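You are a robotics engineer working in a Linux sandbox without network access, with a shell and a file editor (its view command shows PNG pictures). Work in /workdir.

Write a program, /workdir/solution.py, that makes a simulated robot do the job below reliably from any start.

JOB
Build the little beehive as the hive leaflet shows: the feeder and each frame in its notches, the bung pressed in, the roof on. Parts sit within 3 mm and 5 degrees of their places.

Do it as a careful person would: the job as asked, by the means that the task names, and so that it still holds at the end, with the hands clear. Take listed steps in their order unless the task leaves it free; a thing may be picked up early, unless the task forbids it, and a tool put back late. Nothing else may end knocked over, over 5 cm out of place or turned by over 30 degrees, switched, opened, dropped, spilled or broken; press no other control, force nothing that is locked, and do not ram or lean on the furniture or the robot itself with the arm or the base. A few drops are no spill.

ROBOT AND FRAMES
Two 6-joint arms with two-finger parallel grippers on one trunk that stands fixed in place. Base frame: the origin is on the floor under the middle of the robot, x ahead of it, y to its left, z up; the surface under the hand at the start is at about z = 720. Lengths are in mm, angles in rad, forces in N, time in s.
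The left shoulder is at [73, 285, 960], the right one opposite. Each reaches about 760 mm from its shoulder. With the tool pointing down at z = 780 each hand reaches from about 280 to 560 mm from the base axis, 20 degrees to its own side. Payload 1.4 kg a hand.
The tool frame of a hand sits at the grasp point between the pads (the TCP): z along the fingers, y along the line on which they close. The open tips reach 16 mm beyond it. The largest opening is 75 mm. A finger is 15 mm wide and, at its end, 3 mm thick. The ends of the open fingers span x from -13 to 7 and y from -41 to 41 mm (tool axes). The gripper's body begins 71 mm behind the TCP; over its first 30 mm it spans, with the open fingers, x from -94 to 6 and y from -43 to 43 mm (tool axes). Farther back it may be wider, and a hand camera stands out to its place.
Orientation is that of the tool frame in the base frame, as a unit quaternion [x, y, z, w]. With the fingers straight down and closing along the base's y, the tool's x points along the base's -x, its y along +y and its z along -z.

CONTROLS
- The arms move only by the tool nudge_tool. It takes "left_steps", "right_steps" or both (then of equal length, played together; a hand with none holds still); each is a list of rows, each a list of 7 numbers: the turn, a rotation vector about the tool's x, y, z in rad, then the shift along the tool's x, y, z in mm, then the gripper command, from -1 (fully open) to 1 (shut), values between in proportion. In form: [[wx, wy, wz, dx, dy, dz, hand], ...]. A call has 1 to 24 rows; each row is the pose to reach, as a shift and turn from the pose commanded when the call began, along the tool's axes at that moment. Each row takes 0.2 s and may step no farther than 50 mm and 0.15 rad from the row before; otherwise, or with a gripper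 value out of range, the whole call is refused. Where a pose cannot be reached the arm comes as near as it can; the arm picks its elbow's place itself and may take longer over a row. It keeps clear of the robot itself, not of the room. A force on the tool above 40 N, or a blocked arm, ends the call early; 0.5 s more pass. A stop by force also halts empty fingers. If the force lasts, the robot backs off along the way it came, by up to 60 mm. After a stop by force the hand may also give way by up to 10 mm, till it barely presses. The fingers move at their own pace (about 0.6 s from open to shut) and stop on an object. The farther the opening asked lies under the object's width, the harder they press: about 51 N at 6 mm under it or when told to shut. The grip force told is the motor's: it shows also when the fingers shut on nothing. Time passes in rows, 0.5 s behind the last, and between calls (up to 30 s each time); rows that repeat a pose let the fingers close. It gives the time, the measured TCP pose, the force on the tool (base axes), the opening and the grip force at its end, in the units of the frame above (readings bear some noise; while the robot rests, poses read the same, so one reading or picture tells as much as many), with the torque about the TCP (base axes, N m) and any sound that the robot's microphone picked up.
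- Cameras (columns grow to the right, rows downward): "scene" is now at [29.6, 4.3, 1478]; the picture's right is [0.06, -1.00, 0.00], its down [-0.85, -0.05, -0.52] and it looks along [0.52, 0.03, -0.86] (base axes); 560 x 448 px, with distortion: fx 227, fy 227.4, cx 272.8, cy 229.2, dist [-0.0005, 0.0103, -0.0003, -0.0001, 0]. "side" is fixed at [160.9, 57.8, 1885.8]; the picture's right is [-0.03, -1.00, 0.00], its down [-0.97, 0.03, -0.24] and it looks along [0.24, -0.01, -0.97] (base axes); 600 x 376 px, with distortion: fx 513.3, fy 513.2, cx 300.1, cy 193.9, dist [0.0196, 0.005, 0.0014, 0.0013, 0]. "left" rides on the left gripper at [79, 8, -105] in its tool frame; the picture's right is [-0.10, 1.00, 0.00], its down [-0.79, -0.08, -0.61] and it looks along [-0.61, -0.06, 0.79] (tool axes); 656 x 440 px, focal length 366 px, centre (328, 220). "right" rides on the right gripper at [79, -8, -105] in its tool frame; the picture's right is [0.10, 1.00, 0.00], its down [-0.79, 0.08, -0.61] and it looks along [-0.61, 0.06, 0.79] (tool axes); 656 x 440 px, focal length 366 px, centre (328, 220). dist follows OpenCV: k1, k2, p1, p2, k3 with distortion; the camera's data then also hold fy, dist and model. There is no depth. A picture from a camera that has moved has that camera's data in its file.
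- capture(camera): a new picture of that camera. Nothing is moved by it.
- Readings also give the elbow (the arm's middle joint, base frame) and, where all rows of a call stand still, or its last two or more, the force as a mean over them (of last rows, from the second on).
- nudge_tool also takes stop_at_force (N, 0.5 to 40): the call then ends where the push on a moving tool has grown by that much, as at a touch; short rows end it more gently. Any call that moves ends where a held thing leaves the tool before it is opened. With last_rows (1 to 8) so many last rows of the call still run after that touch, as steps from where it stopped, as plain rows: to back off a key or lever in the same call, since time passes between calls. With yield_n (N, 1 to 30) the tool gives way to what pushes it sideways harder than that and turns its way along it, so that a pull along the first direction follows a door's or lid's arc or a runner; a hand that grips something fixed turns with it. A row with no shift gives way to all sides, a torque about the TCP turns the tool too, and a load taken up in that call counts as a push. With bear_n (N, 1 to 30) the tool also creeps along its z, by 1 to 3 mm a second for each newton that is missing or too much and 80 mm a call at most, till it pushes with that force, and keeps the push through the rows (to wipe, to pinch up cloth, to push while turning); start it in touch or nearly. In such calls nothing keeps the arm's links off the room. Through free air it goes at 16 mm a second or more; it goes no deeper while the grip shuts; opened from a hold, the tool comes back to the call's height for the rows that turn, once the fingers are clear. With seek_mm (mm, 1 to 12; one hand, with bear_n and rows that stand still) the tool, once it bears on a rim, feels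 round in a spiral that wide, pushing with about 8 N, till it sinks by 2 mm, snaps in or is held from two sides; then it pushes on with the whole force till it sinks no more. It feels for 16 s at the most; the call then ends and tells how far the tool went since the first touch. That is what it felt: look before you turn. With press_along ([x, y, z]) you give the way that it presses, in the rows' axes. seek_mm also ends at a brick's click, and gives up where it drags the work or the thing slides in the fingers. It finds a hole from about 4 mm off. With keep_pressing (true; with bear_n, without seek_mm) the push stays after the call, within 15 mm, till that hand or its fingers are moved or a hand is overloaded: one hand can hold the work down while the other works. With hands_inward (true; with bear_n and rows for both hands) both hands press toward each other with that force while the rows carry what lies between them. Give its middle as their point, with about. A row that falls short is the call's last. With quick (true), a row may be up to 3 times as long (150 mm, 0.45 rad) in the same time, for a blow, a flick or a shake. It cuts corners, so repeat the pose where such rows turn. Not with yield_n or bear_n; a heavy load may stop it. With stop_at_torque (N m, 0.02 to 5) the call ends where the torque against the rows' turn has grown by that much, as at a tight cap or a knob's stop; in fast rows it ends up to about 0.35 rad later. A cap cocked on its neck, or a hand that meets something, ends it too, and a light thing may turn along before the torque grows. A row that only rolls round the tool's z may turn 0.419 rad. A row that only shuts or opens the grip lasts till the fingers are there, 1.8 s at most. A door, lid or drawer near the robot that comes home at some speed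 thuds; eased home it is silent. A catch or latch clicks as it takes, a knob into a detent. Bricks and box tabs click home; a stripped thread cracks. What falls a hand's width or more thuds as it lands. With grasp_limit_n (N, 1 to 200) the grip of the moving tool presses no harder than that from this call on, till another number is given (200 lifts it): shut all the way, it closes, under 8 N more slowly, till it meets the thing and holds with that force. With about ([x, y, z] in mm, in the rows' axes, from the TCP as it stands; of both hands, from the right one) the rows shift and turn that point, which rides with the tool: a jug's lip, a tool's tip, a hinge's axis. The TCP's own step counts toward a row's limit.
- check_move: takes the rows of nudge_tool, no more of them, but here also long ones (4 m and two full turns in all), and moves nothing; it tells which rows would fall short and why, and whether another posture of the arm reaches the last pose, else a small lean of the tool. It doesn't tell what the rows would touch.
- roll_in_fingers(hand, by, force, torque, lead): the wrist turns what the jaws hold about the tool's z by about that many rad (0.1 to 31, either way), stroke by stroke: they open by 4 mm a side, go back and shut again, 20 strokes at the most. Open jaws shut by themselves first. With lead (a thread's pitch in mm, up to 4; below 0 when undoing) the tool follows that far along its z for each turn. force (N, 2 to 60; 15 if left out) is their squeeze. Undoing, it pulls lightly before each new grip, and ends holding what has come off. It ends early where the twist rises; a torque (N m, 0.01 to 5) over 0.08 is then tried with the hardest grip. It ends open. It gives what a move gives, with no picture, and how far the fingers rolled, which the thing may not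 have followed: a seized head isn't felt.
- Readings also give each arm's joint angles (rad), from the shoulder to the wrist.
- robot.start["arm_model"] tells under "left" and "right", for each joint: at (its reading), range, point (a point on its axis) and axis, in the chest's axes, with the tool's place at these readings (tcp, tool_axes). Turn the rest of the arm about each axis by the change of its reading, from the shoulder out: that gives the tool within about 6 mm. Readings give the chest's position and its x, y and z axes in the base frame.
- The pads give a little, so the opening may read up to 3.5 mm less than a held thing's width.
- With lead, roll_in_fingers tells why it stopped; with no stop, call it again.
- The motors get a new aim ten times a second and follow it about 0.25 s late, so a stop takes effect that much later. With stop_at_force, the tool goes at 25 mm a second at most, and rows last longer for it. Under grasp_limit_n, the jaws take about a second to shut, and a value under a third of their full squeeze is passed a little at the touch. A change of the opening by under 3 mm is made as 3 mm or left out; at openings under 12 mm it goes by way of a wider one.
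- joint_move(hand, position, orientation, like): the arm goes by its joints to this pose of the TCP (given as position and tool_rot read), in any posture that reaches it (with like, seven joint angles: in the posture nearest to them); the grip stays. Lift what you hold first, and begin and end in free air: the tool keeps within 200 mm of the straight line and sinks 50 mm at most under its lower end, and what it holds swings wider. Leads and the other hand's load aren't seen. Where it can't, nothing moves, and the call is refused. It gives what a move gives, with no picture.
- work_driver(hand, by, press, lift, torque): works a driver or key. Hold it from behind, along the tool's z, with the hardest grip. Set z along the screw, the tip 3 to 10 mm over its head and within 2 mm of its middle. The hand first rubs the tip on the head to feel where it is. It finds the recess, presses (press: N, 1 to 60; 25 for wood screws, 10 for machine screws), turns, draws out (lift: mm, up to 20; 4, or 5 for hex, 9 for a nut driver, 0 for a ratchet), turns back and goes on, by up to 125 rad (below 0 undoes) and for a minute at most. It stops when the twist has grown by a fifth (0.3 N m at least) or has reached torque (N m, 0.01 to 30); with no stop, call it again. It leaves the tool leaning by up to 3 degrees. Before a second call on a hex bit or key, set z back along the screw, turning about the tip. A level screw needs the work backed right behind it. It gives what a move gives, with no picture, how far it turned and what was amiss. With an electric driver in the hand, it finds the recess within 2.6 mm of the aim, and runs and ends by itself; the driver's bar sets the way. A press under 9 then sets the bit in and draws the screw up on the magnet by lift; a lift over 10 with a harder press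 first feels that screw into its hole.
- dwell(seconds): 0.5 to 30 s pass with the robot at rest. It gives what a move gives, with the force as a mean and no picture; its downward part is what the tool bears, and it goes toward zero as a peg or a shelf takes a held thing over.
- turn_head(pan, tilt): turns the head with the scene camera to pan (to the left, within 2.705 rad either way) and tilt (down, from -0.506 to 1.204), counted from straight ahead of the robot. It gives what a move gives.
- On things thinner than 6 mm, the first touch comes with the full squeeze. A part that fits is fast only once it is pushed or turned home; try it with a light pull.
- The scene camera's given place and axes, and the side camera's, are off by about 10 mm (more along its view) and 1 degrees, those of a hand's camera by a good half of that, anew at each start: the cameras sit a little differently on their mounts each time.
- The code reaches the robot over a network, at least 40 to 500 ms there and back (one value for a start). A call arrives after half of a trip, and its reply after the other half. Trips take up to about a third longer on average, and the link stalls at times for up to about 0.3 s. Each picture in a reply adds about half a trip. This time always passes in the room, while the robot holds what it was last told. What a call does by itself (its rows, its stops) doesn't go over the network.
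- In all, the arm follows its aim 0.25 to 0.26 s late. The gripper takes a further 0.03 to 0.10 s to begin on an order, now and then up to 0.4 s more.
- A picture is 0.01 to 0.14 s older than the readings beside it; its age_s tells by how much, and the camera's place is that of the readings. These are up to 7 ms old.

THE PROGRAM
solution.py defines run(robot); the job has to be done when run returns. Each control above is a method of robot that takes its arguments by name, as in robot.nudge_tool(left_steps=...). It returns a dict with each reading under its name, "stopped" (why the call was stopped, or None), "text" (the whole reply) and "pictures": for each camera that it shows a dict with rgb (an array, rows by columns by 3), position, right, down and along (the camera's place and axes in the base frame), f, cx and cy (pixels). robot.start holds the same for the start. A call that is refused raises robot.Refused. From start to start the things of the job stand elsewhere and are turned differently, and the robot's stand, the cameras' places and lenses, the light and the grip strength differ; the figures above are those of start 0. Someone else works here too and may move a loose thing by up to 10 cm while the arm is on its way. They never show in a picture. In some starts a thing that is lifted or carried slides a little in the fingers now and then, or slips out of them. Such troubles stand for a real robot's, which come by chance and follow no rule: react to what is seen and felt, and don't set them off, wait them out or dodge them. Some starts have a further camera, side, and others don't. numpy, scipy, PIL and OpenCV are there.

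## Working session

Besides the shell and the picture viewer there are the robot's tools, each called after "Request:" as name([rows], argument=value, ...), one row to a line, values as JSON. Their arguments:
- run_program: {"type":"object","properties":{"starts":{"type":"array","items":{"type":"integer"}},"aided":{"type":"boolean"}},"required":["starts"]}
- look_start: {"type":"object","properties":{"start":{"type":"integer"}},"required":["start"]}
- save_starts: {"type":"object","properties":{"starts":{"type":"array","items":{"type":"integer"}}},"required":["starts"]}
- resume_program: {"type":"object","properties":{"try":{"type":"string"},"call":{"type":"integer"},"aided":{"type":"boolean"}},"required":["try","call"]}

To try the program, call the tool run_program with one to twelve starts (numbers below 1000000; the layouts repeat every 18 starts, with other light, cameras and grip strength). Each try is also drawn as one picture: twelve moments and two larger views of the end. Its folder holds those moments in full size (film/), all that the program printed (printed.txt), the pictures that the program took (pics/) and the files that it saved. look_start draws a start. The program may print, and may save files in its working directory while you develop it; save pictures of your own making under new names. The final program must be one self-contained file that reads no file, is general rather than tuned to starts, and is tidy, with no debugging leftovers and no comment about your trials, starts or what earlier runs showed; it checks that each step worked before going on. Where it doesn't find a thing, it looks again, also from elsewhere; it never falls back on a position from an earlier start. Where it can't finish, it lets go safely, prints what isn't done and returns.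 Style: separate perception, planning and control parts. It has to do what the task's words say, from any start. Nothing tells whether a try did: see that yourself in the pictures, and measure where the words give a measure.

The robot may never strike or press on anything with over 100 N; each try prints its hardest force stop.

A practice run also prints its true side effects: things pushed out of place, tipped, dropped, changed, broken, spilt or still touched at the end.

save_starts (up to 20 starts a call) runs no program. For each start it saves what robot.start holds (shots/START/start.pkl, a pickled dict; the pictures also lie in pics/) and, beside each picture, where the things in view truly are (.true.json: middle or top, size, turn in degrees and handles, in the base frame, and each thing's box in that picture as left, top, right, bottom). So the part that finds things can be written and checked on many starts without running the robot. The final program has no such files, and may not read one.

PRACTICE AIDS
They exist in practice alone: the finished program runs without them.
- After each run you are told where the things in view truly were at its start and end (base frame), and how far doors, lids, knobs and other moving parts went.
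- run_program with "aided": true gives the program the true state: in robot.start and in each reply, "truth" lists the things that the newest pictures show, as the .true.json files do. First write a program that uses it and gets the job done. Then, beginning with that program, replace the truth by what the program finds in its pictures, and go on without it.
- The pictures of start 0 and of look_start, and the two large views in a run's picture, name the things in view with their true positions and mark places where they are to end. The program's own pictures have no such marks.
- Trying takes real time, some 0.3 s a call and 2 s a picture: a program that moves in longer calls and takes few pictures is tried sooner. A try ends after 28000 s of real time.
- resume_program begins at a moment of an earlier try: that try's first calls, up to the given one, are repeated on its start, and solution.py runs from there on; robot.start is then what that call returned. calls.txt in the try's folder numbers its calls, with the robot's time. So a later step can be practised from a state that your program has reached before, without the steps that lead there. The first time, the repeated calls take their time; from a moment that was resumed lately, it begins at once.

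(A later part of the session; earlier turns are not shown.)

```bash
cd /workdir/src; cat a_geometry.py b_arm.py c_parts.py
```

```text
import collections
import functools
import itertools

import cv2
import numpy as np
from scipy.sparse.csgraph import dijkstra
from scipy.spatial import ConvexHull
from scipy.spatial.transform import Rotation

# ======================================================================================
# Geometry: poses are 4 x 4 matrices in mm, bodies are unions of convex solids
# ======================================================================================

UP = np.array([0.0, 0.0, 1.0])


def pose(position=(0, 0, 0), rotation=None):
    T = np.eye(4)
    T[:3, 3] = position
    if rotation is not None:
        T[:3, :3] = rotation
    return T


def turn(axis, degrees):
    return pose(rotation=Rotation.from_euler(axis, degrees, degrees=True).as_matrix())


def shift(x=0.0, y=0.0, z=0.0):
    return pose((x, y, z))


def inverse(T):
    out = np.zeros_like(T)
    out[..., :3, :3] = np.swapaxes(T[..., :3, :3], -1, -2)
    out[..., :3, 3] = -np.einsum("...ji,...j->...i", T[..., :3, :3], T[..., :3, 3])
    out[..., 3, 3] = 1
    return out


def apply(T, points):
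    return points @ np.swapaxes(T[..., :3, :3], -1, -2) + (T[:3, 3] if T.ndim == 2 else T[..., None, :3, 3])


def from_twist(v):
    """Pose from a shift (mm) and a rotation vector (rad)."""
    return pose(v[:3], cv2.Rodrigues(np.array(v[3:6], float))[0])


def to_twist(T):
    return np.r_[T[:3, 3], Rotation.from_matrix(T[:3, :3]).as_rotvec()]


def skew(v):
    return np.array([[0, -v[2], v[1]], [v[2], 0, -v[0]], [-v[1], v[0], 0]])


def adjoint(T):
    """Maps a small twist in T's own axes to the axes that T is given in."""
    R = T[:3, :3]
    return np.block([[R, skew(T[:3, 3]) @ R], [np.zeros((3, 3)), R]])


def unit(v):
    return v / (np.linalg.norm(v, axis=-1, keepdims=True) + 1e-12)


def yaw_of(T):
    return np.degrees(np.arctan2(T[1, 0] - T[0, 1], T[0, 0] + T[1, 1]))


def tilt_of(T):
    return np.degrees(np.arccos(np.clip(T[2, 2], -1, 1)))


def gap(A, B):
    """Distance (mm) and angle (degrees) between two poses."""
    v = to_twist(inverse(A) @ B)
    return np.linalg.norm(v[:3]), np.degrees(np.linalg.norm(v[3:]))


def blend(A, B, share):
    return A @ from_twist(to_twist(inverse(A) @ B) * share)


class Solid:
    """A convex solid. Its material tells which flush joints show as edges."""

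    def __init__(self, corners, material="wood", smooth=False):
        hull = ConvexHull(np.array(corners, float))
        self.corners = hull.points[hull.vertices]
        self.material, self.smooth = material, smooth
        _, first = np.unique(hull.equations.round(4) + 0.0, axis=0, return_index=True)
        self.planes = hull.equations[first]
        self.edges = []
        for a, (face, others) in enumerate(zip(hull.simplices, hull.neighbors)):
            for k, b in enumerate(others):
                normals = hull.equations[[a, b], :3]
                if a < b and normals[0] @ normals[1] < 0.9999:
                    self.edges.append((*hull.points[np.delete(face, k)], *normals))

    def depth(self, points):
        """Below zero inside; outside it is a lower bound of the distance."""
        return (points @ self.planes[:, :3].T + self.planes[:, 3]).max(-1)


def block(x, y, z, material="wood"):
    return Solid(list(itertools.product(x, y, z)), material)


def loft(*levels, material="wood"):
    """Hull of rectangles, each given as (x range, y range, z)."""
    return Solid([(a, b, z) for x, y, z in levels for a in x for b in y], material)


def lathe(*levels, material="wood", centre=(0, 0), sides=24):
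    """Hull of circles, each given as (radius, z)."""
    angles = np.arange(sides) * 2 * np.pi / sides
    ring = np.c_[np.cos(angles), np.sin(angles)]
    return Solid([(*(centre + r * c), z) for r, z in levels for c in ring], material, smooth=True)


def moved(solids, T):
    return [Solid(apply(T, s.corners), s.material, s.smooth) for s in solids]


def span(a, b, side=1):
    return sorted((a * side, b * side))


class Body:
    """A union of convex solids, with points sampled along its visible edges."""

    def __init__(self, solids, spacing=4.0, lines=()):
        self.solids, self.spacing = solids, spacing
        self.corners = np.vstack([s.corners for s in solids])
        self.low, self.high = self.corners.min(0), self.corners.max(0)
        self.middle = (self.low + self.high) / 2
        self.radius = np.linalg.norm(self.high - self.middle)
        most = max(len(s.planes) for s in solids)
        self.planes = np.stack([np.resize(s.planes, (most, 4)) for s in solids], 1)
        bounds = np.array([(s.corners.min(0), s.corners.max(0)) for s in solids])
        self.box_middles, self.box_halves = bounds.mean(1), (bounds[:, 1] - bounds[:, 0]) / 2
        self.lines = lines
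        if spacing:
            self._sample_edges(spacing, lines)

    def _sample_edges(self, spacing, lines):
        rows = []
        edges = [(*e, s.smooth) for s in self.solids for e in s.edges] + [(*l, False) for l in lines]
        for number, (a, b, n1, n2, smooth) in enumerate(edges):
            a, b = np.array(a, float), np.array(b, float)
            length = np.linalg.norm(b - a)
            count = max(1, round(length / spacing))
            outline_only = smooth and np.dot(n1, n2) > 0.9
            if length > 1.5:
                for t in (np.arange(count) + 0.5) / count:
                    rows.append([*(a + t * (b - a)), *unit(b - a), *n1, *n2, outline_only, number,
                                 number >= len(edges) - len(lines)])
        rows = np.array(rows, float)
        rows = rows[np.sort(np.unique(rows[:, :3].round(1), axis=0, return_index=True)[1])]
        points, along, n1 = rows[:, :3], rows[:, 3:6], rows[:, 6:9]
        angles = (np.arange(24) + 0.5) * np.pi / 12
        ring = points[:, None] + 0.2 * (np.cos(angles)[:, None] * n1[:, None]
                                        + np.sin(angles)[:, None] * np.cross(along, n1)[:, None])
        inside = np.array([s.depth(ring) < 0 for s in self.solids])
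        filled = inside.any(0).sum(1)
        materials = sum(inside[[s.material == m for s in self.solids]].any((0, 2)).astype(int)
                        for m in {s.material for s in self.solids})
        keep = (filled < 24) & ((filled != 12) | (materials > 1) | (rows[:, 12] > 0)) | (rows[:, 14] > 0)
        rows = rows[keep]
        self.points, self.along = rows[:, :3], rows[:, 3:6]
        self.normals = rows[:, 6:12].reshape(-1, 2, 3)
        self.outline_only, self.edge = rows[:, 12] > 0, rows[:, 13].astype(int)

    def keep_edges(self, keep):
        for name in ("points", "along", "normals", "outline_only", "edge"):
            setattr(self, name, getattr(self, name)[keep])

    def distance(self, points, limit):
        """Distance of points from the solids' bounding boxes (below zero inside), no more than limit."""
        out = np.array(np.broadcast_to(limit, len(points)), float)
        near = np.flatnonzero((np.abs(points - self.middle) - (self.high - self.middle)).max(1) < out)
        over = np.abs(points[near, None] - self.box_middles) - self.box_halves
        outside = np.sqrt((np.maximum(over, 0) ** 2).sum(2)) + np.minimum(over.max(2), 0)
        out[near] = np.minimum(out[near], outside.min(1))
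        return out

    def hides(self, points, eye, grow=-0.05, start=0.4):
        """Which of the points the body hides from the eye (all in the body's axes)."""
        rays = eye - points
        length = np.linalg.norm(rays, axis=1)
        rays = rays / length[:, None]
        hidden = np.zeros(len(points), bool)
        with np.errstate(divide="ignore", invalid="ignore"):
            t = (np.array([self.low - grow, self.high + grow])[:, None] - points) / rays
        near = np.maximum(t.min(0).max(1), start) < np.minimum(t.max(0).min(1), length)
        height = self.planes[..., :3] @ points[near].T + self.planes[..., 3:] - grow
        rate = self.planes[..., :3] @ rays[near].T
        t = -height / np.where(np.abs(rate) < 1e-9, 1e-9, rate)
        enter = np.where(rate <= -1e-9, t, start).max(0)
        leave = np.where(rate > -1e-9, t, np.inf).min(0)
        hidden[near] = (np.maximum(enter, start) < np.minimum(leave, length[near])).any(0)
        return hidden

    def visible(self, eye):
        """Indices of the edge points seen from the eye, given in the body's axes."""
        facing = np.einsum("nkj,nj->nk", self.normals, eye - self.points) > 0
        index = np.flatnonzero(~self.outline_only | (facing[:, 0] != facing[:, 1]))
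        return index[~self.hides(self.points[index], eye)]
# ======================================================================================
# The robot: kinematics and shape
# ======================================================================================

SIDE = {"left": 1, "right": -1}
OTHER = {"left": "right", "right": "left"}
DOWN = pose(rotation=np.diag([-1.0, 1.0, -1.0]))
OPEN_WIDTH = 75.0
JOINT_LOW = np.array([-1.9, -1.536, 0.44, -1.536, -1.42, -2.059])
JOINT_HIGH = np.array([1.9, 2.059, 3.054, 1.536, 1.42, 2.059])
JOINT_AXES = (2, 1, 1, 1, 0, 2)
UPPER_ARM, FOREARM, WRIST = 264.0, np.array([-60.0, 0.0, 245.0]), 74.0
TCP_OFFSET, FINGERTIP = np.array([44.0, 0.0, 166.3]), np.array([0.0, 0.0, 15.8])
STIFFNESS = np.array([80.0, 80.0, 80.0, 10.0, 10.0, 10.0])  # N m per rad
FRICTION = np.radians([0.15, 0.3, 0.15, 0.2, 0.2, 0.2])  # how far each joint trails its command
CAMERA_MOUNT = {"left": from_twist(np.r_[79.1, 7.6, -105.0, np.radians([-28.43, -31.35, 91.74])]),
                "right": from_twist(np.r_[79.0, -8.0, -104.3, np.radians([-30.58, -27.72, 81.09])])}


def shoulder(hand):
    return shift(60, 300 * SIDE[hand], 960)


def hinge(axis, angle):
    T = np.zeros(np.shape(angle) + (4, 4))
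    i, j = (axis + 1) % 3, (axis + 2) % 3
    T[..., axis, axis] = T[..., 3, 3] = 1
    T[..., i, i] = T[..., j, j] = np.cos(angle)
    T[..., j, i] = np.sin(angle)
    T[..., i, j] = -np.sin(angle)
    return T


LINK_STEPS = (pose(), shift(x=20), shift(z=UPPER_ARM), pose(FOREARM) @ turn("y", 180), shift(z=-WRIST), pose())


def link_poses(base, q):
    """Poses of the six links and of the tool, for any number of postures."""
    poses = [base]
    for k, (step, axis) in enumerate(zip(LINK_STEPS, JOINT_AXES)):
        poses.append(poses[-1] @ step @ hinge(axis, q[..., k]))
    return np.stack(poses[1:] + [poses[-1] @ DOWN @ pose(TCP_OFFSET)], -3)


def joint_angles(base, tool):
    """Elbow-up postures for tool poses; a pose out of reach gets a straight elbow, which is out of range."""
    wrist = inverse(base) @ tool @ pose(-TCP_OFFSET) @ DOWN
    x, y, z = (wrist[..., k, 3] for k in range(3))
    heading = np.arctan2(y, x)
    M = hinge(2, -heading) @ wrist
    pitch = np.arctan2(M[..., 0, 2], M[..., 2, 2])
    out, up = np.hypot(x, y) - 20 + WRIST * np.sin(pitch), z + WRIST * np.cos(pitch)
    reach, forearm = np.hypot(out, up), np.linalg.norm(FOREARM)
    bend = np.arccos(np.clip((reach ** 2 - UPPER_ARM ** 2 - forearm ** 2) / (2 * UPPER_ARM * forearm), -1, 1))
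    lean = np.arctan2(out, up) - np.arctan2(forearm * np.sin(bend), UPPER_ARM + forearm * np.cos(bend))
    elbow = bend + np.arctan2(-FOREARM[0], FOREARM[2])
    return np.stack([heading, lean, elbow, pitch - lean - elbow + np.pi, np.arcsin(np.clip(-M[..., 1, 2], -1, 1)),
                     np.arctan2(M[..., 1, 0], M[..., 1, 1])], -1)


def joint_margin(q):
    return np.minimum(q - JOINT_LOW, JOINT_HIGH - q).min(-1)


def gravity_torques(poses, load=0.0, load_at=FINGERTIP):
    """Torques (N m) that the weight of the links and of a load (kg, in tool axes) puts on the joints."""
    links = np.array([1, 2, 3, 4, 6, 6])
    centres = np.array([(0, 0, 132), FOREARM / 2, (0, 0, -37), (0, 0, 0), (-35, 0, -100), load_at], float)
    weights = 9.81e-3 * np.array([1.3, 1.0, 0.45, 0.4, 0.6, load]) * (links >= np.arange(6)[:, None])
    levers = weights @ apply(poses[links], centres[:, None])[:, 0] - weights.sum(1)[:, None] * poses[:6, :3, 3]
    axes = poses[np.arange(6), :3, JOINT_AXES]
    return levers[:, 0] * axes[:, 1] - levers[:, 1] * axes[:, 0]


def sag(q, *load):
    """How far (rad) the joints give way to a load; the motors themselves bear the links."""
    links = link_poses(pose(), q)
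    return (gravity_torques(links, *load) - gravity_torques(links)) / STIFFNESS


# A finger's sections from tip to root (z, back and front in x, thickness): as it looks, and the room it needs.
FINGER = np.array([(15.8, -5.4, 5.3, 2.74), (3.2, -16.9, 5.9, 4.47), (-13, -27.6, 6.7, 6.7), (-53.8, -54.7, 8.4, 21.9)])
FINGER_ROOM = np.array([(15.8, -5.4, 5.3, 2.7), (11, -9.8, 5.5, 3.4), (6, -14.3, 5.8, 4.1), (1, -19, 6, 5),
                        (-5, -24.7, 6.3, 6.2), (-13, -32, 6.7, 8), (-21, -39.5, 7, 10.5), (-29, -47.5, 7.4, 13.2),
                        (-37, -57, 7.7, 16), (-45, -70, 8, 19), (-54, -85, 8.4, 22)])
# Rounded bars of the arm: link (6 is the tool), the two ends, radius.
ARM_BARS = ((1, (0, 0, 150), (0, 0, 264), 46), (2, (0, 0, 0), (-60, 0, 60), 46), (2, (-60, 0, 60), (-60, 0, 245), 42),
            (3, (0, 0, 0), (0, 0, -74), 42), (3, (0, 0, -74), (70, 0, -74), 36),
            (6, (-44, 0, -115), (-44, 0, -190), 33), (6, (-83, 0, -100), (-83, 0, -105), 17),
            (6, (-16, 0, -128), (75, 0, -128), 11), (6, (85, -8, -122), (85, 8, -122), 19))


def finger_solids(width, sections):
    return [loft(*[((back, front), span(width / 2, width / 2 + thick, side), z) for z, back, front, thick in pair])
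            for side in (1, -1) for pair in zip(sections, sections[1:])]


@functools.lru_cache(maxsize=None)
def finger_outline(width):
    """The fingers as their own camera sees them."""
    body = Body(finger_solids(width, FINGER), 1.5)
    x, y, z = body.points.T
    joint = np.isclose(z[:, None], FINGER[1:, 0]).any(1)
    body.keep_edges((z > -50) & ~joint & ~((np.abs(y) < width / 2 + 0.01) & (x > 3) & (z < 15.7)))
    body.outline_only[:] = True
    return body


@functools.lru_cache(maxsize=None)
def gripper_body(width):
    roots = [block((-98, 8), span(width / 2, width / 2 + 23, side), (-70, -54)) for side in (1, -1)]
    return Body(finger_solids(width, FINGER_ROOM) + roots + [block((-98, 8), (-43, 43), (-95, -62))], 0)


LINK_BODIES = [(link, Body([block(*np.c_[np.minimum(a, b) - 0.9 * r, np.maximum(a, b) + 0.9 * r])], 0))
               for link, a, b, r in ARM_BARS]


@functools.lru_cache(maxsize=None)
def arm_balls(width):
    """Balls that fill an arm: rows of link, centre and radius."""
    balls = [(link, *centre, r) for link, a, b, r in ARM_BARS
             for centre in np.linspace(a, b, 2 + int(np.linalg.norm(np.subtract(a, b)) / r))]
    balls += [(6, x, y, -80, 17) for x in np.linspace(-85, -5, 5) for y in (-30, 0, 30)]
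    for side in (1, -1):
        balls += [(6, x, side * (width / 2 + 11), -64, 13) for x in np.linspace(-88, -2, 7)]
        for z, back, front, thick in FINGER_ROOM:
            balls += [(6, x, side * (width / 2 + y), z, 0) for y in np.linspace(0, thick, 2 + int(thick / 8))
                      for x in np.linspace(back, front, 2 + int((front - back) / 9)) if y in (0, thick) or x in (back, front)]
    return np.array(balls)
# ======================================================================================
# The parts: shapes, ways to grip them, ways they can lie. Axes: x away from the robot,
# y along the hive to the left, z up, as the part sits in the finished hive.
# ======================================================================================

TABLE, BOARD = 720.0, 730.0
NOTCHES = 85.0 - 34 * np.arange(6)
DECK, LEDGE, BOX_HEIGHT, RACK_LEDGE = 30.0, 92.0, 105.0, 76.0
CROWN_THICKNESS, CROWN_HEIGHT, HOLE = 8.0, 26.0, (0.0, -82.0)
PLUG_LENGTH, ROOF_DEPTH = 7.0, 36.0
X, Y = np.array([1.0, 0.0, 0.0]), np.array([0.0, 1.0, 0.0])
BOTH = (1, -1)
HALF_TURN = (pose(), turn("z", 180))


class Grasp:
    """A tool pose in the part's axes, with the part's width there, the opening to come with, and how far
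    before it the fingers may first meet the part. Fingers that come askew turn the part as they shut."""

    def __init__(self, T, width, opening, cost, depth=20.0, askew=0):
        self.T, self.width, self.opening, self.cost, self.depth = T, width, opening, cost, depth
        self.askew, self.coming = askew, turn("z", askew) @ T

    def turned(self, degrees):
        return Grasp(self.T, self.width, OPEN_WIDTH, self.cost, self.depth + 10, degrees) if degrees else self


def pinches(tip, across, down, width, pitches, shifts=(0,), room=8.0, cost=0.0, shift_cost=0.02, depth=20.0):
    """Grasps that close along `across`, with the fingertips as far `down` as the point `tip`."""
    grasps = []
    for sign, pitch, offset in itertools.product(BOTH, pitches, shifts):
        upright = pose(tip, np.c_[np.cross(sign * across, down), sign * across, down])
        s, c = np.sin(np.radians(pitch)), np.cos(np.radians(pitch))
        lowest = max(z * c + x * s for z, back, front, _ in FINGER[:2] for x in (back, front))
        T = upright @ shift(offset + 8 * s, 0, -lowest) @ turn("y", -pitch)
        grasps.append(Grasp(T, width, min(OPEN_WIDTH, width + 2 * room),
                            cost + (pitch / 60) ** 2 + shift_cost * abs(offset), depth))
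    return grasps


class Part:
    def __init__(self, solids, mass=0.0, grasps=(), rests=(pose(),), alike=(pose(),), spacing=4.0, lines=(),
                 wobble=3.0, lookalikes=()):
        self.body = Body(solids, spacing, lines)
        self.mass, self.grasps, self.alike, self.wobble = mass, list(grasps), alike, wobble
        self.lookalikes = lookalikes
        self.rests = [shift(z=-apply(T, self.body.corners)[:, 2].min()) @ T for T in rests]
        skin, self.patches = [], []
        for solid, middle, half in zip(solids, self.body.box_middles, self.body.box_halves):
            grid = np.array(list(itertools.product(*[np.linspace(-1, 1, 2 + int(h / 10)) for h in half])))
            skin.append(middle + half * grid[np.abs(grid).max(1) == 1])
            for axis, side, a, b in itertools.product(range(3), BOTH, (-0.6, 0, 0.6), (-0.5, 0.5)):
                if solid.material in COLOURS and np.prod(half) / half[axis] > 100:
                    point = middle + half * np.roll([side, a, b], axis) + 0.2 * side * np.eye(3)[axis]
                    self.patches.append((point, solid.material))
        skin = np.vstack(skin)
        self.skin = skin[np.unique((skin / 7).round(), axis=0, return_index=True)[1]]


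COLOURS = ("paint", "metal", "comb")


def tooth(x, y, z, material):
    """One of the bevelled teeth between two notches."""
    return loft((x, (y - 7.25, y + 7.25), z), (x, (y - 7.25, y + 7.25), z + 4.8), (x, (y - 4.4, y + 4.4), z + 9.1),
                material=material)


def make_floor():
    def rim(x, y, top_x, top_y):
        return loft((x, y, DECK), (x, y, 33.6), (top_x, top_y, 38))

    long = (-123.1, 123.1)
    solids = [block((-77.6, 77.6), (-130.5, 130.5), (20.5, DECK)), rim((67.5, 77.5), long, (70.2, 77.5), long),
              block((-115.7, -77.7), (-59.6, 59.6), (18.8, 28.5), "landing")]
    for s in BOTH:
        solids += [rim((-77.5, 77.5), span(123.1, 133, s), (-77.5, 77.5), span(125.8, 133, s)),
                   rim((-77.5, -67.5), span(49.9, 123.1, s), (-77.5, -70.2), span(49.9, 123.1, s)),
                   block((-76.9, 76.9), span(83.6, 113.5, s), (0, 20.5))]
    return Part(solids, wobble=0.1, lookalikes=HALF_TURN[1:])


def make_box():
    inner, top = (-108.3, 108.3), BOX_HEIGHT
    solids = [block((52.6, 66.5), inner, (0, LEDGE), "paint"), block((-66.5, -52.6), inner, (12, LEDGE), "paint"),
              block((-66.8, -66.5), (-96, -66), (46.5, 76.5), "paper")]
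    grasps = []
    for s in BOTH:
        post, plate = span(34.2, 43.2, s), span(27.2, 43.2, s)
        solids += [block((-66.5, 66.5), span(108.3, 122, s), (0, top), "paint"),
                   block(span(60.6, 66.5, s), inner, (LEDGE, top), "paint"),
                   block((-66.5, -52.6), span(25, 108.3, s), (0, 12), "paint"),
                   loft(((-72, -66.5), post, 0), ((-72, -66.5), post, 40), ((-72, -66.5), span(35.7, 41.7, s), 44.6),
                        material="tin"),
                   loft(((-74.5, -72), plate, 0), ((-74.5, -72), plate, 39), ((-74.5, -73.5), plate, 44.7),
                        material="tin")]
        solids += [tooth(span(52.6, 60.6, s), 34 * k, LEDGE, "tin") for k in range(-3, 4)]
        grasps += pinches((59.55 * s, 0, 60), X, -UP, 13.9, range(-24, 49, 12), (0, -15, 15), room=14,
                          shift_cost=0.04, depth=45)
        grasps += pinches((0, 115.15 * s, 60), Y, -UP, 13.7, range(0, 49, 12), room=14, cost=2.0, depth=45)
    return Part(solids, 0.35, grasps, lookalikes=HALF_TURN[1:])


def top_bar_grasps(body_width):
    """The grasps that frames and feeder share: by the bar, by the body, and by the ends of the bar."""
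    grasps = pinches((0, 0, -9), Y, -UP, 18, range(-10, 71, 10), (0, 20, -20, 34, -34), room=4.5)
    grasps += pinches((0, 0, -48), Y, UP, body_width, (0, 30), cost=0.5)
    for s in BOTH:
        grasps += pinches((26 * s, 0, -42), Y, -s * X, body_width, (-30, 0, 30), cost=0.5)
    return grasps


def frame_solids():
    return [block((-59.3, 59.3), (-9, 9), (0, 10.3), "bar"), block((-41.4, 41.4), (-7.9, 7.9), (-70.3, -63.2)),
            block((-41.4, 41.4), (-6, 6), (-63.2, 0), "comb"),
            *[block(span(41.4, 47.4, s), (-7.9, 7.9), (-70.3, 0)) for s in BOTH]]


def make_frame():
    grasps = top_bar_grasps(15.8)
    for s, end in itertools.product(BOTH, BOTH):
        grasps += pinches((56.5 * end, -5 * s, 5.15), UP, -s * Y, 10.3, (0,), room=6, cost=1.5)
    return Part(frame_solids(), 0.04, grasps, (pose(), turn("x", 90)), HALF_TURN, 3.0)


def make_feeder():
    solids = [block((-59.3, 59.3), (-9.1, 9.1), (0, 10.3)), block((-46.6, 46.6), (-11.6, 11.6), (-70.3, -15.5), "paint"),
              *[block(span(42, 45, s), (-7.7, 7.7), (-15.5, 0), "paint") for s in BOTH]]
    grasps = top_bar_grasps(23.2)
    for s in BOTH:
        grasps += pinches((0, -7 * s, 5.15), UP, -s * Y, 10.3, (-15, 0, 15, 30), (0, 15, -15), room=5, cost=0.7)
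    label = [((40 * s, -9.1, 10.3), (40 * s, 9.1, 10.3), UP, UP) for s in BOTH]
    part = Part(solids, 0.05, grasps, (pose(), turn("x", 90)), HALF_TURN, 3.0, label)
    part.patches += [(np.array([x, 0, 10.5]), "paint") for x in np.linspace(-32, 32, 8)]
    return part


def rack_solids():
    solids = [block((-68, 227), (-197.5, 106.5), (-10, 0), "board"), block((-66, 9), (-156.7, -150.9), (0, 21)),
              block((-66, 9), (-167.9, -162.1), (0, 21))]
    for s in BOTH:
        x = span(52.2, 62.5, s)
        solids += [block(x, (-106.5, 106.5), (65.7, RACK_LEDGE), "rail")]
        solids += [tooth(x, y, RACK_LEDGE, "wood") for y in (-101.5, -68, -34, 0, 34, 68, 101.5)]
        solids += [block(span(53.4, 62, s), span(98.6, 107, t), (0, 65.7)) for t in BOTH]
    return solids


def make_full_rack():
    solids = rack_solids()[1:]
    for y in NOTCHES[:5]:
        solids += moved(frame_solids(), shift(0, y, RACK_LEDGE))
    return Part(solids, wobble=0.2, lookalikes=[shift(0, 34) @ turn("z", 180)])


def make_slide():
    plate = (0, 4.1)
    solids = [loft((plate, (-30.8, 30.8), 0), (plate, (-33, 33), 2.2), (plate, (-33, 33), 75.7), material="metal"),
              block((-19, 0), (-8.6, 8.6), (57.3, 75.3))]
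    slots = [((0, y + 2.1 * s, 5), (0, y + 2.1 * s, 12), -X, -X) for y in 7.6 * (np.arange(6) - 2.5) for s in BOTH]
    grasps = pinches((-2.5, 0, 66), Y, X, 18, range(-60, 61, 15), room=9)
    grasps += pinches((-2.5, 0, 66), UP, X, 18, (-30, 0, 30), room=9, cost=0.5)
    for z, deep, cost in ((12, 1.5, 3.0), (20, 4, 1.0), (28, 6, 0.3), (38, 6, 0.0), (50, 6, 0.2), (62, 6, 0.5), (70, 6, 1.0)):
        grasps += pinches((-deep, 0, z), Y, -X, 66, range(-45, 61, 15), cost=cost)
    rests = (turn("y", -71), turn("y", -90), turn("y", 90))
    turned = [shift(2, 0, 38) @ T @ shift(-2, 0, -38) for T in (turn("x", 180), turn("y", 180), turn("z", 180))]
    return Part(solids, 0.06, grasps, rests, spacing=2.0, lines=slots, wobble=9.0, lookalikes=turned)


def make_crown():
    t = CROWN_THICKNESS
    solids = [block((-66.2, 66.2), (-122, 122), (0, t), "ply"),
              *[block((-65.7, 65.7), (y - 6.7, y + 6.7), (t, 25.3)) for y in (-115, 0, 115)]]
    angles = np.linspace(0, 2 * np.pi, 25)
    ring = np.c_[HOLE[0] + 13 * np.cos(angles), HOLE[1] + 13 * np.sin(angles), np.full(25, t)]
    grasps = pinches((0, 0, t + 2.5), Y, -UP, 13.4, range(-30, 71, 10), (0, 15, -15, 30, -30, 45, -45), room=12,
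                     shift_cost=0.04)
    return Part(solids, 0.15, grasps, lines=[(a, b, UP, UP) for a, b in zip(ring, ring[1:])], lookalikes=HALF_TURN[1:])


def make_bung():
    solids = [lathe((16.2, PLUG_LENGTH), (16.2, 22), (14.7, 23.5)), lathe((10.3, 0), (11.8, 1.5), (11.8, PLUG_LENGTH))]
    turns = [turn("z", a) for a in range(0, 360, 15)]
    grasps = [grasp for T in turns[:12] for grasp in pinches((0, 0, 10.5), T[:3, 1], -UP, 31.5, (0, 20, 35, 45, 55), room=7)]
    return Part(solids, 0.005, grasps, alike=turns, spacing=2.0)


def make_roof():
    solids = [block((-76.7, 76.7), (-132.5, 132.5), (36.8, 46), "metal"), block((-75.2, 75.2), (-131, 131), (0, 36.8)),
              block((-7.6, 7.6), (-38.5, 38.5), (46, 66.5))]
    grasps = pinches((0, 0, 48), X, -UP, 15.6, range(-35, 86, 10), (0, 12, -12, 24, -24, 34, -34), room=12,
                     shift_cost=0.08)
    for s in BOTH:
        grasps += pinches((-69.7 * s, 0, 23), UP, s * X, 46, (-30, -15, 0, 15, 30, 45), (0, 20, -20), cost=3.0, depth=14)
    return Part(solids, 0.3, grasps, alike=HALF_TURN)


PARTS = {"floor": make_floor(), "box": make_box(), "slide": make_slide(), "feeder": make_feeder(),
         "frame": make_frame(), "crown": make_crown(), "bung": make_bung(), "roof": make_roof(),
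         "rack": Part(rack_solids()), "stock": make_full_rack()}
FRAMES = [f"frame {k}" for k in range(1, 6)]


def part_of(name):
    return PARTS[name.split()[0]]


class Seat:
    """A part's place on its base, and its way there as offsets from that place: first where it waits, then where
    it is lined up to within the play, then the steps by which it feels its way in. A deep part first passes the
    lead-in. It counts as seated when it is seen within so far beside its place, no higher than SEATED and turned
    no more than given; a tight fit stands proud till it is pressed. The other hand's camera looks at the height
    `watched`."""

    def __init__(self, base, place, way, play, lead_in=(), watched=0.0, within=4.0, proud=0.0, turned=4.0):
        self.base, self.place, self.play, self.watched, self.proud = base, place, play, watched, proud
        self.lead_in, (self.hover, self.entry, *self.steps) = lead_in, way
        self.limits = np.array([within, SEATED + proud, turned])


def heights(*values):
    return [shift(z=value) for value in values]


SEATED = 2.6
ALONG_THE_WALL = [shift(-16, 0, 60), shift(-5, 0, 52), *[shift(0.7, 0, z) @ turn("y", -1.5) for z in (50, 37)],
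                  *heights(18, -2)]
# A top bar's far end is dipped into its notch and pushed against the wall; then the near end has room.
FAR_END_FIRST = [shift(x, 0, z) @ turn("y", tilt) for x, z, tilt in
                 ((0, 98, 0), (-2, 19, 2), (-2, 10.5, 2), (4.5, 10, 3.5), (4.5, 3, 1), (1, -2, 0))]

# The steps of the leaflet, in their order.
SEATS = {"box": Seat("floor", shift(z=DECK), heights(30, 13, -1), 1.3),
         "slide": Seat("box", shift(x=-71.2), ALONG_THE_WALL, 1.5, watched=50),
         **{name: Seat("box", shift(0, y, LEDGE), FAR_END_FIRST, 1.2, heights(58), within=8.0)
            for name, y in zip(["feeder", *FRAMES], np.roll(NOTCHES, 1))},
         "crown": Seat("box", shift(z=BOX_HEIGHT), heights(22, 4, -1.5), 1.0, within=2.2),
         "bung": Seat("crown", shift(*HOLE, CROWN_THICKNESS - PLUG_LENGTH), heights(34, 11, 0), 1.0,
                      proud=1.5, turned=360.0),
         "roof": Seat("box", shift(z=BOX_HEIGHT + CROWN_HEIGHT - ROOF_DEPTH), heights(58, 41, 28, 14, 3, -2), 1.3)}
```

```bash
cd /workdir/src; cat g_space.py h_moves.py
```

```text
# ======================================================================================
# Planning I: free space and routes through it
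# ======================================================================================

# The robot's plate, mast and shoulders, with the room that it keeps round them.
TRUNK = Body([block((-100, 157), (-417, 417), (0, 880)), block((-100, 75), (-75, 75), (0, 1600)),
              *[block((-10, 122), span(238, 362, s), (0, 985)) for s in BOTH]], 0)
TABLE_TOP = Body([block((0, 2000), (-2000, 2000), (0, TABLE))], 0)
# What stands round the hive's floor, in the floor's axes: the leaflet behind it and the shelf to the right.
SURROUNDINGS = Body([*[block((168 + 0.25 * z, 380), (-215, 215), (z, z + 55)) for z in range(0, 275, 55)],
                     block((-700, 700), (-1200, -652), (-700, 1200))], 0)
# Room that the arms keep out of till they have seen what is there.
UNSEEN = Body([block((150, 2000), (-2000, 2000), (0, 850)), block((560, 2000), (-280, 280), (0, 1000)),
               block((-500, 2000), (-2000, -640), (0, 2000))], 0)
TRAVEL_GAPS = (18.0, 10.0, 4.0)


def arm_bodies(world, hand, posture=None):
    links = world.links(hand) if posture is None else link_poses(world.value[hand, "base"], posture)
    return [(gripper_body(round(world.width[hand])), links[-1])] + [(body, links[k]) for k, body in LINK_BODIES]


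def scenery(world, without=()):
    """Bodies and their poses: what stands round the hive, and all parts but those named."""
    bodies = [(part_of(name).body, world.pose(name)) for name in world.holder if name not in without]
    return bodies + ([(SURROUNDINGS, world.pose("floor"))] if "floor" in world.holder else [])


def obstacles(world, without=()):
    room = [TRUNK, TABLE_TOP] + ([] if world.surveyed else [UNSEEN])
    return [(body, pose()) for body in room] + scenery(world, without)


def distances(points, bodies, limit):
    """Distance of points (any shape) from the nearest body, no more than limit."""
    flat = points.reshape(-1, 3)
    out = np.broadcast_to(limit, points.shape[:-1]).astype(float).ravel()
    low, high = flat.min(0) - out.max(), flat.max(0) + out.max()
    for body, T in bodies:
        middle, half = apply(T, body.middle), np.abs(T[:3, :3]) @ (body.high - body.middle)
        if (middle + half > low).all() and (middle - half < high).all():
            out = body.distance(apply(inverse(T), flat), out)
    return out.reshape(points.shape[:-1])


class Space:
    """Where one arm may be, among the given bodies and with the given load (a part and its pose in the tool)."""

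    def __init__(self, world, hand, bodies, load=None):
        self.hand, self.bodies, self.load = hand, bodies, load
        self.base, self.bias = world.value[hand, "base"], world.bias(hand, world.reading[hand])

    @classmethod
    def now(cls, world, hand):
        name = world.held(hand)
        bodies = obstacles(world, world.pile(name) if name else ()) + arm_bodies(world, OTHER[hand])
        return cls(world, hand, bodies, name and (part_of(name), world.value[name]))

    def solve(self, tools):
        """Postures for tool poses, and how far (rad) they stay from the joints' limits."""
        q = joint_angles(self.base, tools)
        return q, np.where(q[..., 2] > 0.3, joint_margin(q - self.bias), -1.0)

    def tool(self, q):
        return link_poses(self.base, q)[..., -1, :, :]

    def clearance(self, q, width, limit=30.0):
        """For each of several postures, the least gap that the arm and its load leave."""
        balls = arm_balls(round(width))
        links = link_poses(self.base, q)
        points = np.concatenate([apply(links[:, k], balls[balls[:, 0] == k, 1:4]) for k in (1, 2, 3, 6)], 1)
        radii = balls[:, 4] + 2.0 * (balls[:, 4] > 0)
        gaps = (distances(points, self.bodies, radii + limit) - radii).min(1)
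        if self.load:
            part, grip = self.load
            poses, arm = links[:, -1] @ grip, balls[:, 0] < 6
            own = distances(apply(inverse(poses), points[:, arm]), [(part.body, pose())], radii[arm] + limit) - radii[arm]
            gaps = np.min([gaps, own.min(1), distances(apply(poses, part.skin), self.bodies, limit).min(1)], 0)
        return gaps

    def sweep(self, a, b, step=12.0):
        """Postures from a to b, about `step` mm apart."""
        return np.linspace(a, b, 2 + int(travel(a, b) / step))

    def waypoints(self, ends):
        """Postures that a route between two ends may lead through."""
        tools = self.tool(ends)
        ways = [shift(z=up) @ T @ shift(z=-back) for T in tools for up, back in
                ((25, 0), (60, 0), (120, 0), (200, 0), (0, 30), (0, 80), (70, 70), (160, 90))]
        ways += [shift(x, y, 0) @ T for T in tools for x, y in ((-60, 0), (0, 50), (0, -50))]
        between, margin = self.solve(np.array(ways))
        high = [(heading, lean, 1.75, 1.1, 0, 0) for heading in (-0.9, -0.4, 0, 0.4, 0.9) for lean in (-0.5, 0.05)]
        middles = [ends.mean(0) + [0, -lift, 0, 0, 0, 0] for lift in (0.2, 0.45, 0.7)]
        middles += [end + [0, -lift, 0, 0, 0, 0] for end in ends for lift in (0.3, 0.6)]
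        return np.vstack([between[margin > 0.03], high, middles])

    def connect(self, ends, waypoints, width, least_gap):
        """The shortest way through some waypoints that keeps a gap; near its ends it may run closer to things."""
        end_gaps = self.clearance(ends, width)

        def free(postures):
            away = travel(postures[:, None], ends)
            needed = np.minimum(least_gap, (end_gaps - 1.5 + 0.12 * np.maximum(away - 25, 0)).min(1))
            return self.clearance(postures, width) >= needed

        nodes = np.vstack([ends, waypoints[(joint_margin(waypoints - self.bias) > 0.03) & free(waypoints)]])
        lengths = travel(nodes[:, None], nodes) + 40
        tried = np.zeros(lengths.shape, bool)
        for _ in range(150):
            before = dijkstra(lengths, indices=0, return_predecessors=True)[1]
            if before[1] < 0:
                break
            path = [1]
            while path[0]:
                path.insert(0, before[path[0]])
            for a, b in zip(path, path[1:]):
                if not tried[a, b] and not free(self.sweep(nodes[a], nodes[b], min(16.0, 1.5 * least_gap))).all():
                    lengths[a, b] = lengths[b, a] = np.inf
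                    break
                tried[a, b] = tried[b, a] = True
            else:
                return nodes[path]
        return None

    def route(self, start, goal, width):
        """Postures to pass through from start to goal, or None. Narrower ways are tried only where no wide one is."""
        ends = np.array([start, goal])
        waypoints = self.waypoints(ends)
        scattered = np.repeat(ends, 40, 0) + np.random.default_rng(0).normal(size=(80, 6)) * 0.15
        for least_gap, more in itertools.product(TRAVEL_GAPS, (scattered[:0], scattered)):
            route = self.connect(ends, np.vstack([waypoints, more]), width, least_gap)
            if route is not None:
                return route
        return None


def travel(a, b):
    """About how far (mm) the hand moves between two postures."""
    return np.linalg.norm((a - b) * [450, 450, 350, 220, 190, 110], axis=-1)


def parking(world, hand, others=()):
    """A posture that keeps an arm out of the way, also of these postures of the other arm."""
    postures = np.array([(SIDE[hand] * heading, lean, elbow, wrist, 0, 0) for heading in (0, 0.5, 1.0)
                         for lean, elbow, wrist in ((-0.5, 1.75, 1.3), (-0.3, 1.15, 1.4))])
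    bodies = obstacles(world, world.holder) + [body for q in others for body in arm_bodies(world, OTHER[hand], q)]
    return postures[Space(world, hand, bodies).clearance(postures, OPEN_WIDTH, 70.0).argmax()]
# ======================================================================================
# Planning II: which hand takes a part how, and where it changes its grip on the way
# ======================================================================================

APPROACH, POKE_HEIGHT = 55.0, 35.0
YAWS = [turn("z", yaw) for yaw in range(0, 360, 30)]


def offset_of(name, A, B):
    """How far the corners of a part lie apart in two poses, at most."""
    part = part_of(name)
    corners = apply(A, part.body.corners)
    return min(np.linalg.norm(corners - apply(B @ T, part.body.corners), axis=1).max() for T in part.alike)


def misfit(world, name):
    """How far a part's middle lies beside its place, how far its corners lie above it, and how far it is turned."""
    seat, part = SEATS[name], part_of(name)
    T = inverse(world.pose(seat.base) @ seat.place) @ world.pose(name)
    T = min((T @ alike for alike in part.alike), key=lambda T: abs(yaw_of(T)))
    return (np.linalg.norm((apply(T, part.body.middle) - part.body.middle)[:2]),
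            (apply(T, part.body.corners) - part.body.corners)[:, 2].max(), abs(yaw_of(T)))


def is_seated(world, name, slack=0.0):
    return (misfit(world, name) < SEATS[name].limits + slack).all()


def free_height(part, T, bodies):
    """How far a part must rise from T to be clear of the things round it."""
    heights = np.arange(20.0, 140.0, 5.0)
    gaps = distances(apply(T, part.skin) + heights[:, None, None] * UP, bodies, 12.0).min(1)
    return heights[np.argmax(gaps >= min(gaps.max(), 12.0) - 0.5)]


def handover_poses(part):
    """Poses of a part in free air, where both hands can reach it."""
    faces = [turn("x", a) for a in (0, 90, 180, 270)] + [turn("y", a) for a in (90, 270)]
    return [shift(400, 0, 1030) @ turn("z", yaw) @ turn("x", tilt) @ face @ pose(-part.body.middle)
            for yaw in range(0, 360, 30) for tilt in (0, 30, -30) for face in faces]


def free_places(world, name, rests):
    """Poses in which a part, lying in one of the given ways, has room on the table or on the left board."""
    part, bodies, floor = part_of(name), obstacles(world, world.pile(name)), world.pose("floor")
    spots = [shift(x, y, BOARD - TABLE) for x in (-130, -70, 0) for y in (320, 390)]
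    if part.body.radius < 100:
        spots += [shift(x, y) for x in (-170, -110, 0) for y in (-500, -430, -170, -80, 80, 170)]
    poses = [floor @ spot @ yaw @ rest for spot in spots for yaw in YAWS for rest in rests]
    return [T for T in poses if distances(apply(shift(z=16) @ T, part.skin), bodies, 15.0).min() > 14]


def resting_poses(world, name):
    """Where a part can be set down upright, to be taken anew."""
    if name == "crown":
        return [world.pose("box") @ shift(z=BOX_HEIGHT) @ yaw for yaw in YAWS]
    return [] if name == "slide" else free_places(world, name, part_of(name).rests[:1])


@functools.lru_cache(maxsize=None)
def pair_cost(giving, taking):
    """Cost of one hand joining the other on a part; infinite where they would touch."""
    balls = arm_balls(round(taking.opening))
    balls = balls[balls[:, 0] == 6]
    bodies = [gripper_body(round(giving.opening)), gripper_body(round(giving.width))]
    bodies += [body for link, body in LINK_BODIES if link == 6]
    poses = [inverse(giving.T @ shift(z=-a)) @ taking.T @ shift(z=-b) for a, b in ((0, 0), (0, 20), (0, 50), (20, 0), (50, 0))]
    gaps = distances(apply(np.array(poses), balls[:, 1:4]), [(body, pose()) for body in bodies], balls[:, 4] + 20)
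    least = (gaps - balls[:, 4]).min()
    return np.inf if least < 6 else (20 - least) / 14


class Stop:
    """A pose of a part on its way, where a hand takes it or lets it go, and the pose near it that is clear of all."""

    def __init__(self, T, clear=None, in_air=False):
        self.T, self.clear, self.in_air = T, T if in_air else clear, in_air


Leg = collections.namedtuple("Leg", "hand grasp start end")


class Itinerary:
    """Finds the cheapest way to bring a part to one of several goals; the first grasp may come askew.

    Costs are first reckoned from reach alone. Clearance is only checked for the way that looks
    best, over and over, until that way proves free."""

    def __init__(self, world, name, goals, askew=0, shunned=(), caution=1.0):
        self.world, self.name, self.part, self.askew = world, name, part_of(name), askew
        self.holder = world.holder[name] if world.holder[name] in SIDE else None
        self.grasps = list(self.part.grasps)
        self.least_margin, self.least_gap = (0.0, 0.0) if self.holder else (0.06 * caution, 1.2 * caution)
        if self.holder:
            width = world.width[self.holder]
            near = min(self.grasps, key=lambda g: abs(g.width - width) + gap(g.T, inverse(world.value[name]))[0])
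            self.grasps.append(Grasp(inverse(world.value[name]), near.width, near.opening, 0.0))
        self.bodies = obstacles(world, world.pile(name))
        self.stops, self.costs, self.checked = [], {hand: [] for hand in SIDE}, set()
        self.add([Stop(world.pose(name) @ turn("z", askew)), *goals])
        self.goals = np.arange(1, len(self.stops))
        self.pairs = np.zeros((len(self.grasps),) * 2)
        for hand, failed in shunned:
            apart = np.array([gap(failed.T, grasp.T) for grasp in self.grasps])
            self.costs[hand] += 1.5 * np.exp(-((apart / 20) ** 2).sum(1))

    def add(self, stops):
        tools = np.array([stop.T for stop in stops])[:, None] @ np.array([grasp.T for grasp in self.grasps])
        for hand in SIDE:
            space = Space(self.world, hand, ())
            q, margin = space.solve(tools)
            margin = np.minimum(margin, space.solve(tools @ shift(z=-APPROACH))[1])
            cost = 4 * np.maximum(0.3 - margin, 0) + 0.1 * q[..., 4] ** 2 + 0.03 * q[..., 5] ** 2
            cost = np.where(margin > self.least_margin, cost + 0.5 * np.array([g.cost for g in self.grasps]), np.inf)
            self.costs[hand] = np.vstack([*self.costs[hand], *cost])
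        self.stops += stops

    def check(self, s, hand, g):
        """Works out the true cost of a grasp at a stop, and of the next cheapest ones there too."""
        stop, costs = self.stops[s], self.costs[hand][s]
        if stop.clear is None:
            stop.clear = shift(z=free_height(self.part, stop.T, self.bodies)) @ stop.T
        askew = 0 if s else self.askew
        around = Space(self.world, hand, self.bodies)
        itself = Space(self.world, hand, [(self.part.body, stop.T @ turn("z", -askew))] * (self.name != "bung"))
        for k in [g, *[k for k in np.argsort(costs) if (s, hand, k) not in self.checked and k != g][:5]]:
            self.checked.add((s, hand, k))
            if np.isfinite(costs[k]):
                grasp = self.grasps[k].turned(askew)
                T = stop.T @ grasp.T
                coming = itself.solve(np.array([T @ shift(z=-d) for d in (0, 10, 22, 36, APPROACH)]))[0]
                rising, margin = around.solve(np.array([blend(stop.T, stop.clear, t) for t in (0.3, 0.6, 1)]) @ grasp.T)
                own = itself.clearance(coming, grasp.opening, 4.0).min() if k < len(self.part.grasps) else 4.0
                other = min(around.clearance(coming, grasp.opening, 7.0).min(), around.clearance(rising, grasp.width, 7.0).min())
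                free = min(own, other) > self.least_gap and margin.min() > self.least_margin
                costs[k] += 0.2 * (4 - own) + 0.04 * (7 - other) ** 2 + 2 * max(0.2 - margin.min(), 0) if free else np.inf

    def arms_meet(self, s, giver, g, taker, k):
        stop, width = self.stops[s], self.grasps[k].opening
        space = Space(self.world, giver, ())
        links = link_poses(space.base, space.solve(stop.T @ self.grasps[g].T)[0])
        space = Space(self.world, taker, [(body, links[link]) for link, body in LINK_BODIES])
        tools = np.array([stop.T @ self.grasps[k].T @ shift(z=-d) for d in (0, APPROACH)])
        return space.clearance(space.solve(tools)[0], width).min() < 12

    def cheapest(self, changes):
        """The best way with so many changes of grip, as legs: (hand, grasp, stop it is brought to)."""
        in_air = np.array([stop.in_air for stop in self.stops])
        usable = np.arange(len(self.stops)) > self.goals[-1]
        ways = {hand: [(self.costs[hand][s, g], [(hand, g, s)])
                       for g, s in enumerate(self.goals[self.costs[hand][self.goals].argmin(0)])] for hand in SIDE}
        for _ in range(changes):
            longer = {hand: [(np.inf, [])] * len(self.grasps) for hand in SIDE}
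            for giver, taker in itertools.product(SIDE, SIDE):
                taking = self.costs[taker] + [cost for cost, _ in ways[taker]]
                stops = np.flatnonzero(usable & (~in_air | (giver != taker)) & np.isfinite(taking.min(1) + self.costs[giver].min(1)))
                grips = np.flatnonzero(np.isfinite(taking[stops]).any(0))
                if len(stops):
                    total = (self.costs[giver][stops, :, None] + taking[np.ix_(stops, grips)][:, None]
                             + np.where(in_air[stops, None, None], self.pairs[:, grips], 0.5))
                    for g, options in enumerate(total.transpose(1, 0, 2)):
                        s, k = np.unravel_index(options.argmin(), options.shape)
                        if options[s, k] < longer[giver][g][0]:
                            longer[giver][g] = (options[s, k], [(giver, g, stops[s])] + ways[taker][grips[k]][1])
            ways = longer
        if self.holder:
            return ways[self.holder][-1]
        return min(((cost + self.costs[hand][0, g], legs) for hand in SIDE for g, (cost, legs) in enumerate(ways[hand])),
                   key=lambda way: way[0])

    def proves_free(self, legs):
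        starts = [None if self.holder else 0] + [s for _, _, s in legs]
        for (giver, g, s), (taker, k, _) in zip(legs, legs[1:]):
            if self.stops[s].in_air and ("pairs", g) not in self.checked:
                self.checked.add(("pairs", g))
                self.pairs[g] = [pair_cost(self.grasps[g], other) for other in self.grasps]
                return False
        unchecked = [(s, hand, g) for (hand, g, end), start in zip(legs, starts) for s in (start, end)
                     if s is not None and (s, hand, g) not in self.checked]
        for entry in unchecked:
            if entry not in self.checked:
                self.check(*entry)
        for (giver, g, s), (taker, k, _) in zip(legs, legs[1:]):
            if not unchecked and self.stops[s].in_air and self.arms_meet(s, giver, g, taker, k):
                self.costs[taker][s, k] = np.inf
                return False
        return not unchecked

    def plan(self, most_changes=2):
        for changes in range(most_changes + 1):
            if changes == 1:
                self.add([Stop(T) for T in resting_poses(self.world, self.name)]
                         + [Stop(T, in_air=True) for T in handover_poses(self.part)])
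            for _ in range(400):
                cost, legs = self.cheapest(changes)
                if not np.isfinite(cost):
                    break
                if self.proves_free(legs):
                    self.cost = cost
                    return [Leg(hand, self.grasps[g].turned(0 if k else self.askew), self.stops[start], self.stops[s])
                            for k, ((hand, g, s), start) in enumerate(zip(legs, [0] + [s for _, _, s in legs]))]
        return None


def plan_legs(world, name, shunned=()):
    """The legs of a part's way to its seat; None where there is no way."""
    seat = SEATS[name]
    place = world.pose(seat.base) @ seat.place
    goals = [Stop(place @ T, place @ seat.hover @ T) for T in part_of(name).alike]
    turnable = name == "crown" and world.holder[name] not in SIDE
    for caution, askew in itertools.product((1.0, 0.4), (0, 15, -15, 30, -30, 42, -42) if turnable else (0,)):
        legs = Itinerary(world, name, goals, askew, shunned, caution).plan()
        if legs:
            return legs
    return None


def plan_put_away(world, name):
    """The leg by which a held part is laid down on a free place: as it can rest, or else as it is held."""
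    held = pose(rotation=world.pose(name)[:3, :3])
    for rests in (part_of(name).rests, [shift(z=-apply(held, part_of(name).body.corners)[:, 2].min()) @ held]):
        goals = [Stop(T) for T in free_places(world, name, rests)]
        legs = goals and Itinerary(world, name, goals).plan(0)
        if legs:
            return legs[0]
    return None


# Poses of shut fingers whose tips touch the origin from above.
POKES = np.array([grasp.T for yaw in range(0, 180, 15)
                  for grasp in pinches((0, 0, 0), turn("z", yaw)[:3, 1], -UP, 0, range(0, 51, 10))])


def top_of(world, name):
    """The point of a part's top that lies over its middle; None for a hollow part."""
    body, T = part_of(name).body, world.pose(name)
    line = apply(T, body.middle) + np.arange(body.radius, -body.radius, -0.2)[:, None] * UP
    inside = np.min([solid.depth(apply(inverse(T), line)) for solid in body.solids], 0) < 0
    return line[inside.argmax()] if inside.any() else None


def plan_poke(world, name, shifts=np.zeros((1, 3))):
    """The hand and the pose about a part's top in which shut fingers press on it with the least strain, and stay
    free while they draw it through these shifts; None if there is none."""
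    top, options = top_of(world, name), []
    spaces = {hand: Space(world, hand, obstacles(world, world.pile(name))) for hand in SIDE}
    way = np.array([pose(top + offset) for offset in (*shifts, *(shifts[[0, -1]] + POKE_HEIGHT * UP))])
    for hand, poke in itertools.product(SIDE, POKES):
        q, margin = spaces[hand].solve(way @ poke)
        if margin.min() > 0.06:
            lag = np.abs(sag(q[0], 1.0))
            options.append((lag.max() + 0.4 * lag[3:].sum() + 0.2 * max(0.3 - margin.min(), 0), hand, poke, q))
    for _, hand, poke, q in sorted(options, key=lambda option: option[0]):
        if spaces[hand].clearance(q, 0, 5.0).min() > 3:
            return hand, poke
    return None


def is_graspable(world, name, T):
    """Whether a part that lies at T has a grasp that is well in reach and clear of the things round it."""
    bodies, grasps = obstacles(world, world.pile(name)), part_of(name).grasps
    for hand, opening in itertools.product(SIDE, {grasp.opening for grasp in grasps}):
        space = Space(world, hand, bodies)
        q, margin = space.solve(np.array([T @ grasp.T for grasp in grasps if grasp.opening == opening]))
        if (margin > 0.35).any() and space.clearance(q[margin > 0.35], opening, 8.0).max() > 2:
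            return True
    return False


def plan_drag(world, name, step=12.0):
    """The hand, its pose and the shifts by which a low part that no grasp reaches is drawn into the open.

    The way never leads down a sloping top, since the fingertips would slide there."""
    part, T = part_of(name), world.pose(name)
    skin, size, upright = apply(T, part.skin), part.body.high - part.body.low, np.abs(T[2, :3]).argmax()
    if top_of(world, name) is None or size[upright] > size.min():
        return None
    axis = T[:3, upright]
    shifts = np.array([(x, y, 0) for x in step * np.arange(-15, 16) for y in step * np.arange(-15, 16)])
    bodies, start = [(TRUNK, pose())] + scenery(world, world.pile(name)), len(shifts) // 2
    gaps = distances(skin + 4 * UP + shifts[:, None], bodies, 15.0).min(1)
    moves = shifts - shifts[:, None]
    lengths = np.linalg.norm(moves, axis=2)
    lengths *= ((lengths < 1.5 * step) * (moves @ axis * axis[2] < 0.1 * lengths)
                * (gaps > min(gaps[start], 3) - 1) * (1 + (15 - gaps) / 5))
    costs, before = dijkstra(lengths, indices=start, return_predecessors=True)
    for goal in np.argsort(costs)[1:np.isfinite(costs).sum()]:
        worth_trying = np.abs(shifts[goal]).max() < 4 * step or not (shifts[goal] / step % 2).any()
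        if worth_trying and is_graspable(world, name, pose(shifts[goal]) @ T):
            path = [goal]
            while path[0] != start:
                path.insert(0, before[path[0]])
            poke = plan_poke(world, name, shifts[path])
            if poke:
                return (*poke, shifts[path])
    return None
```

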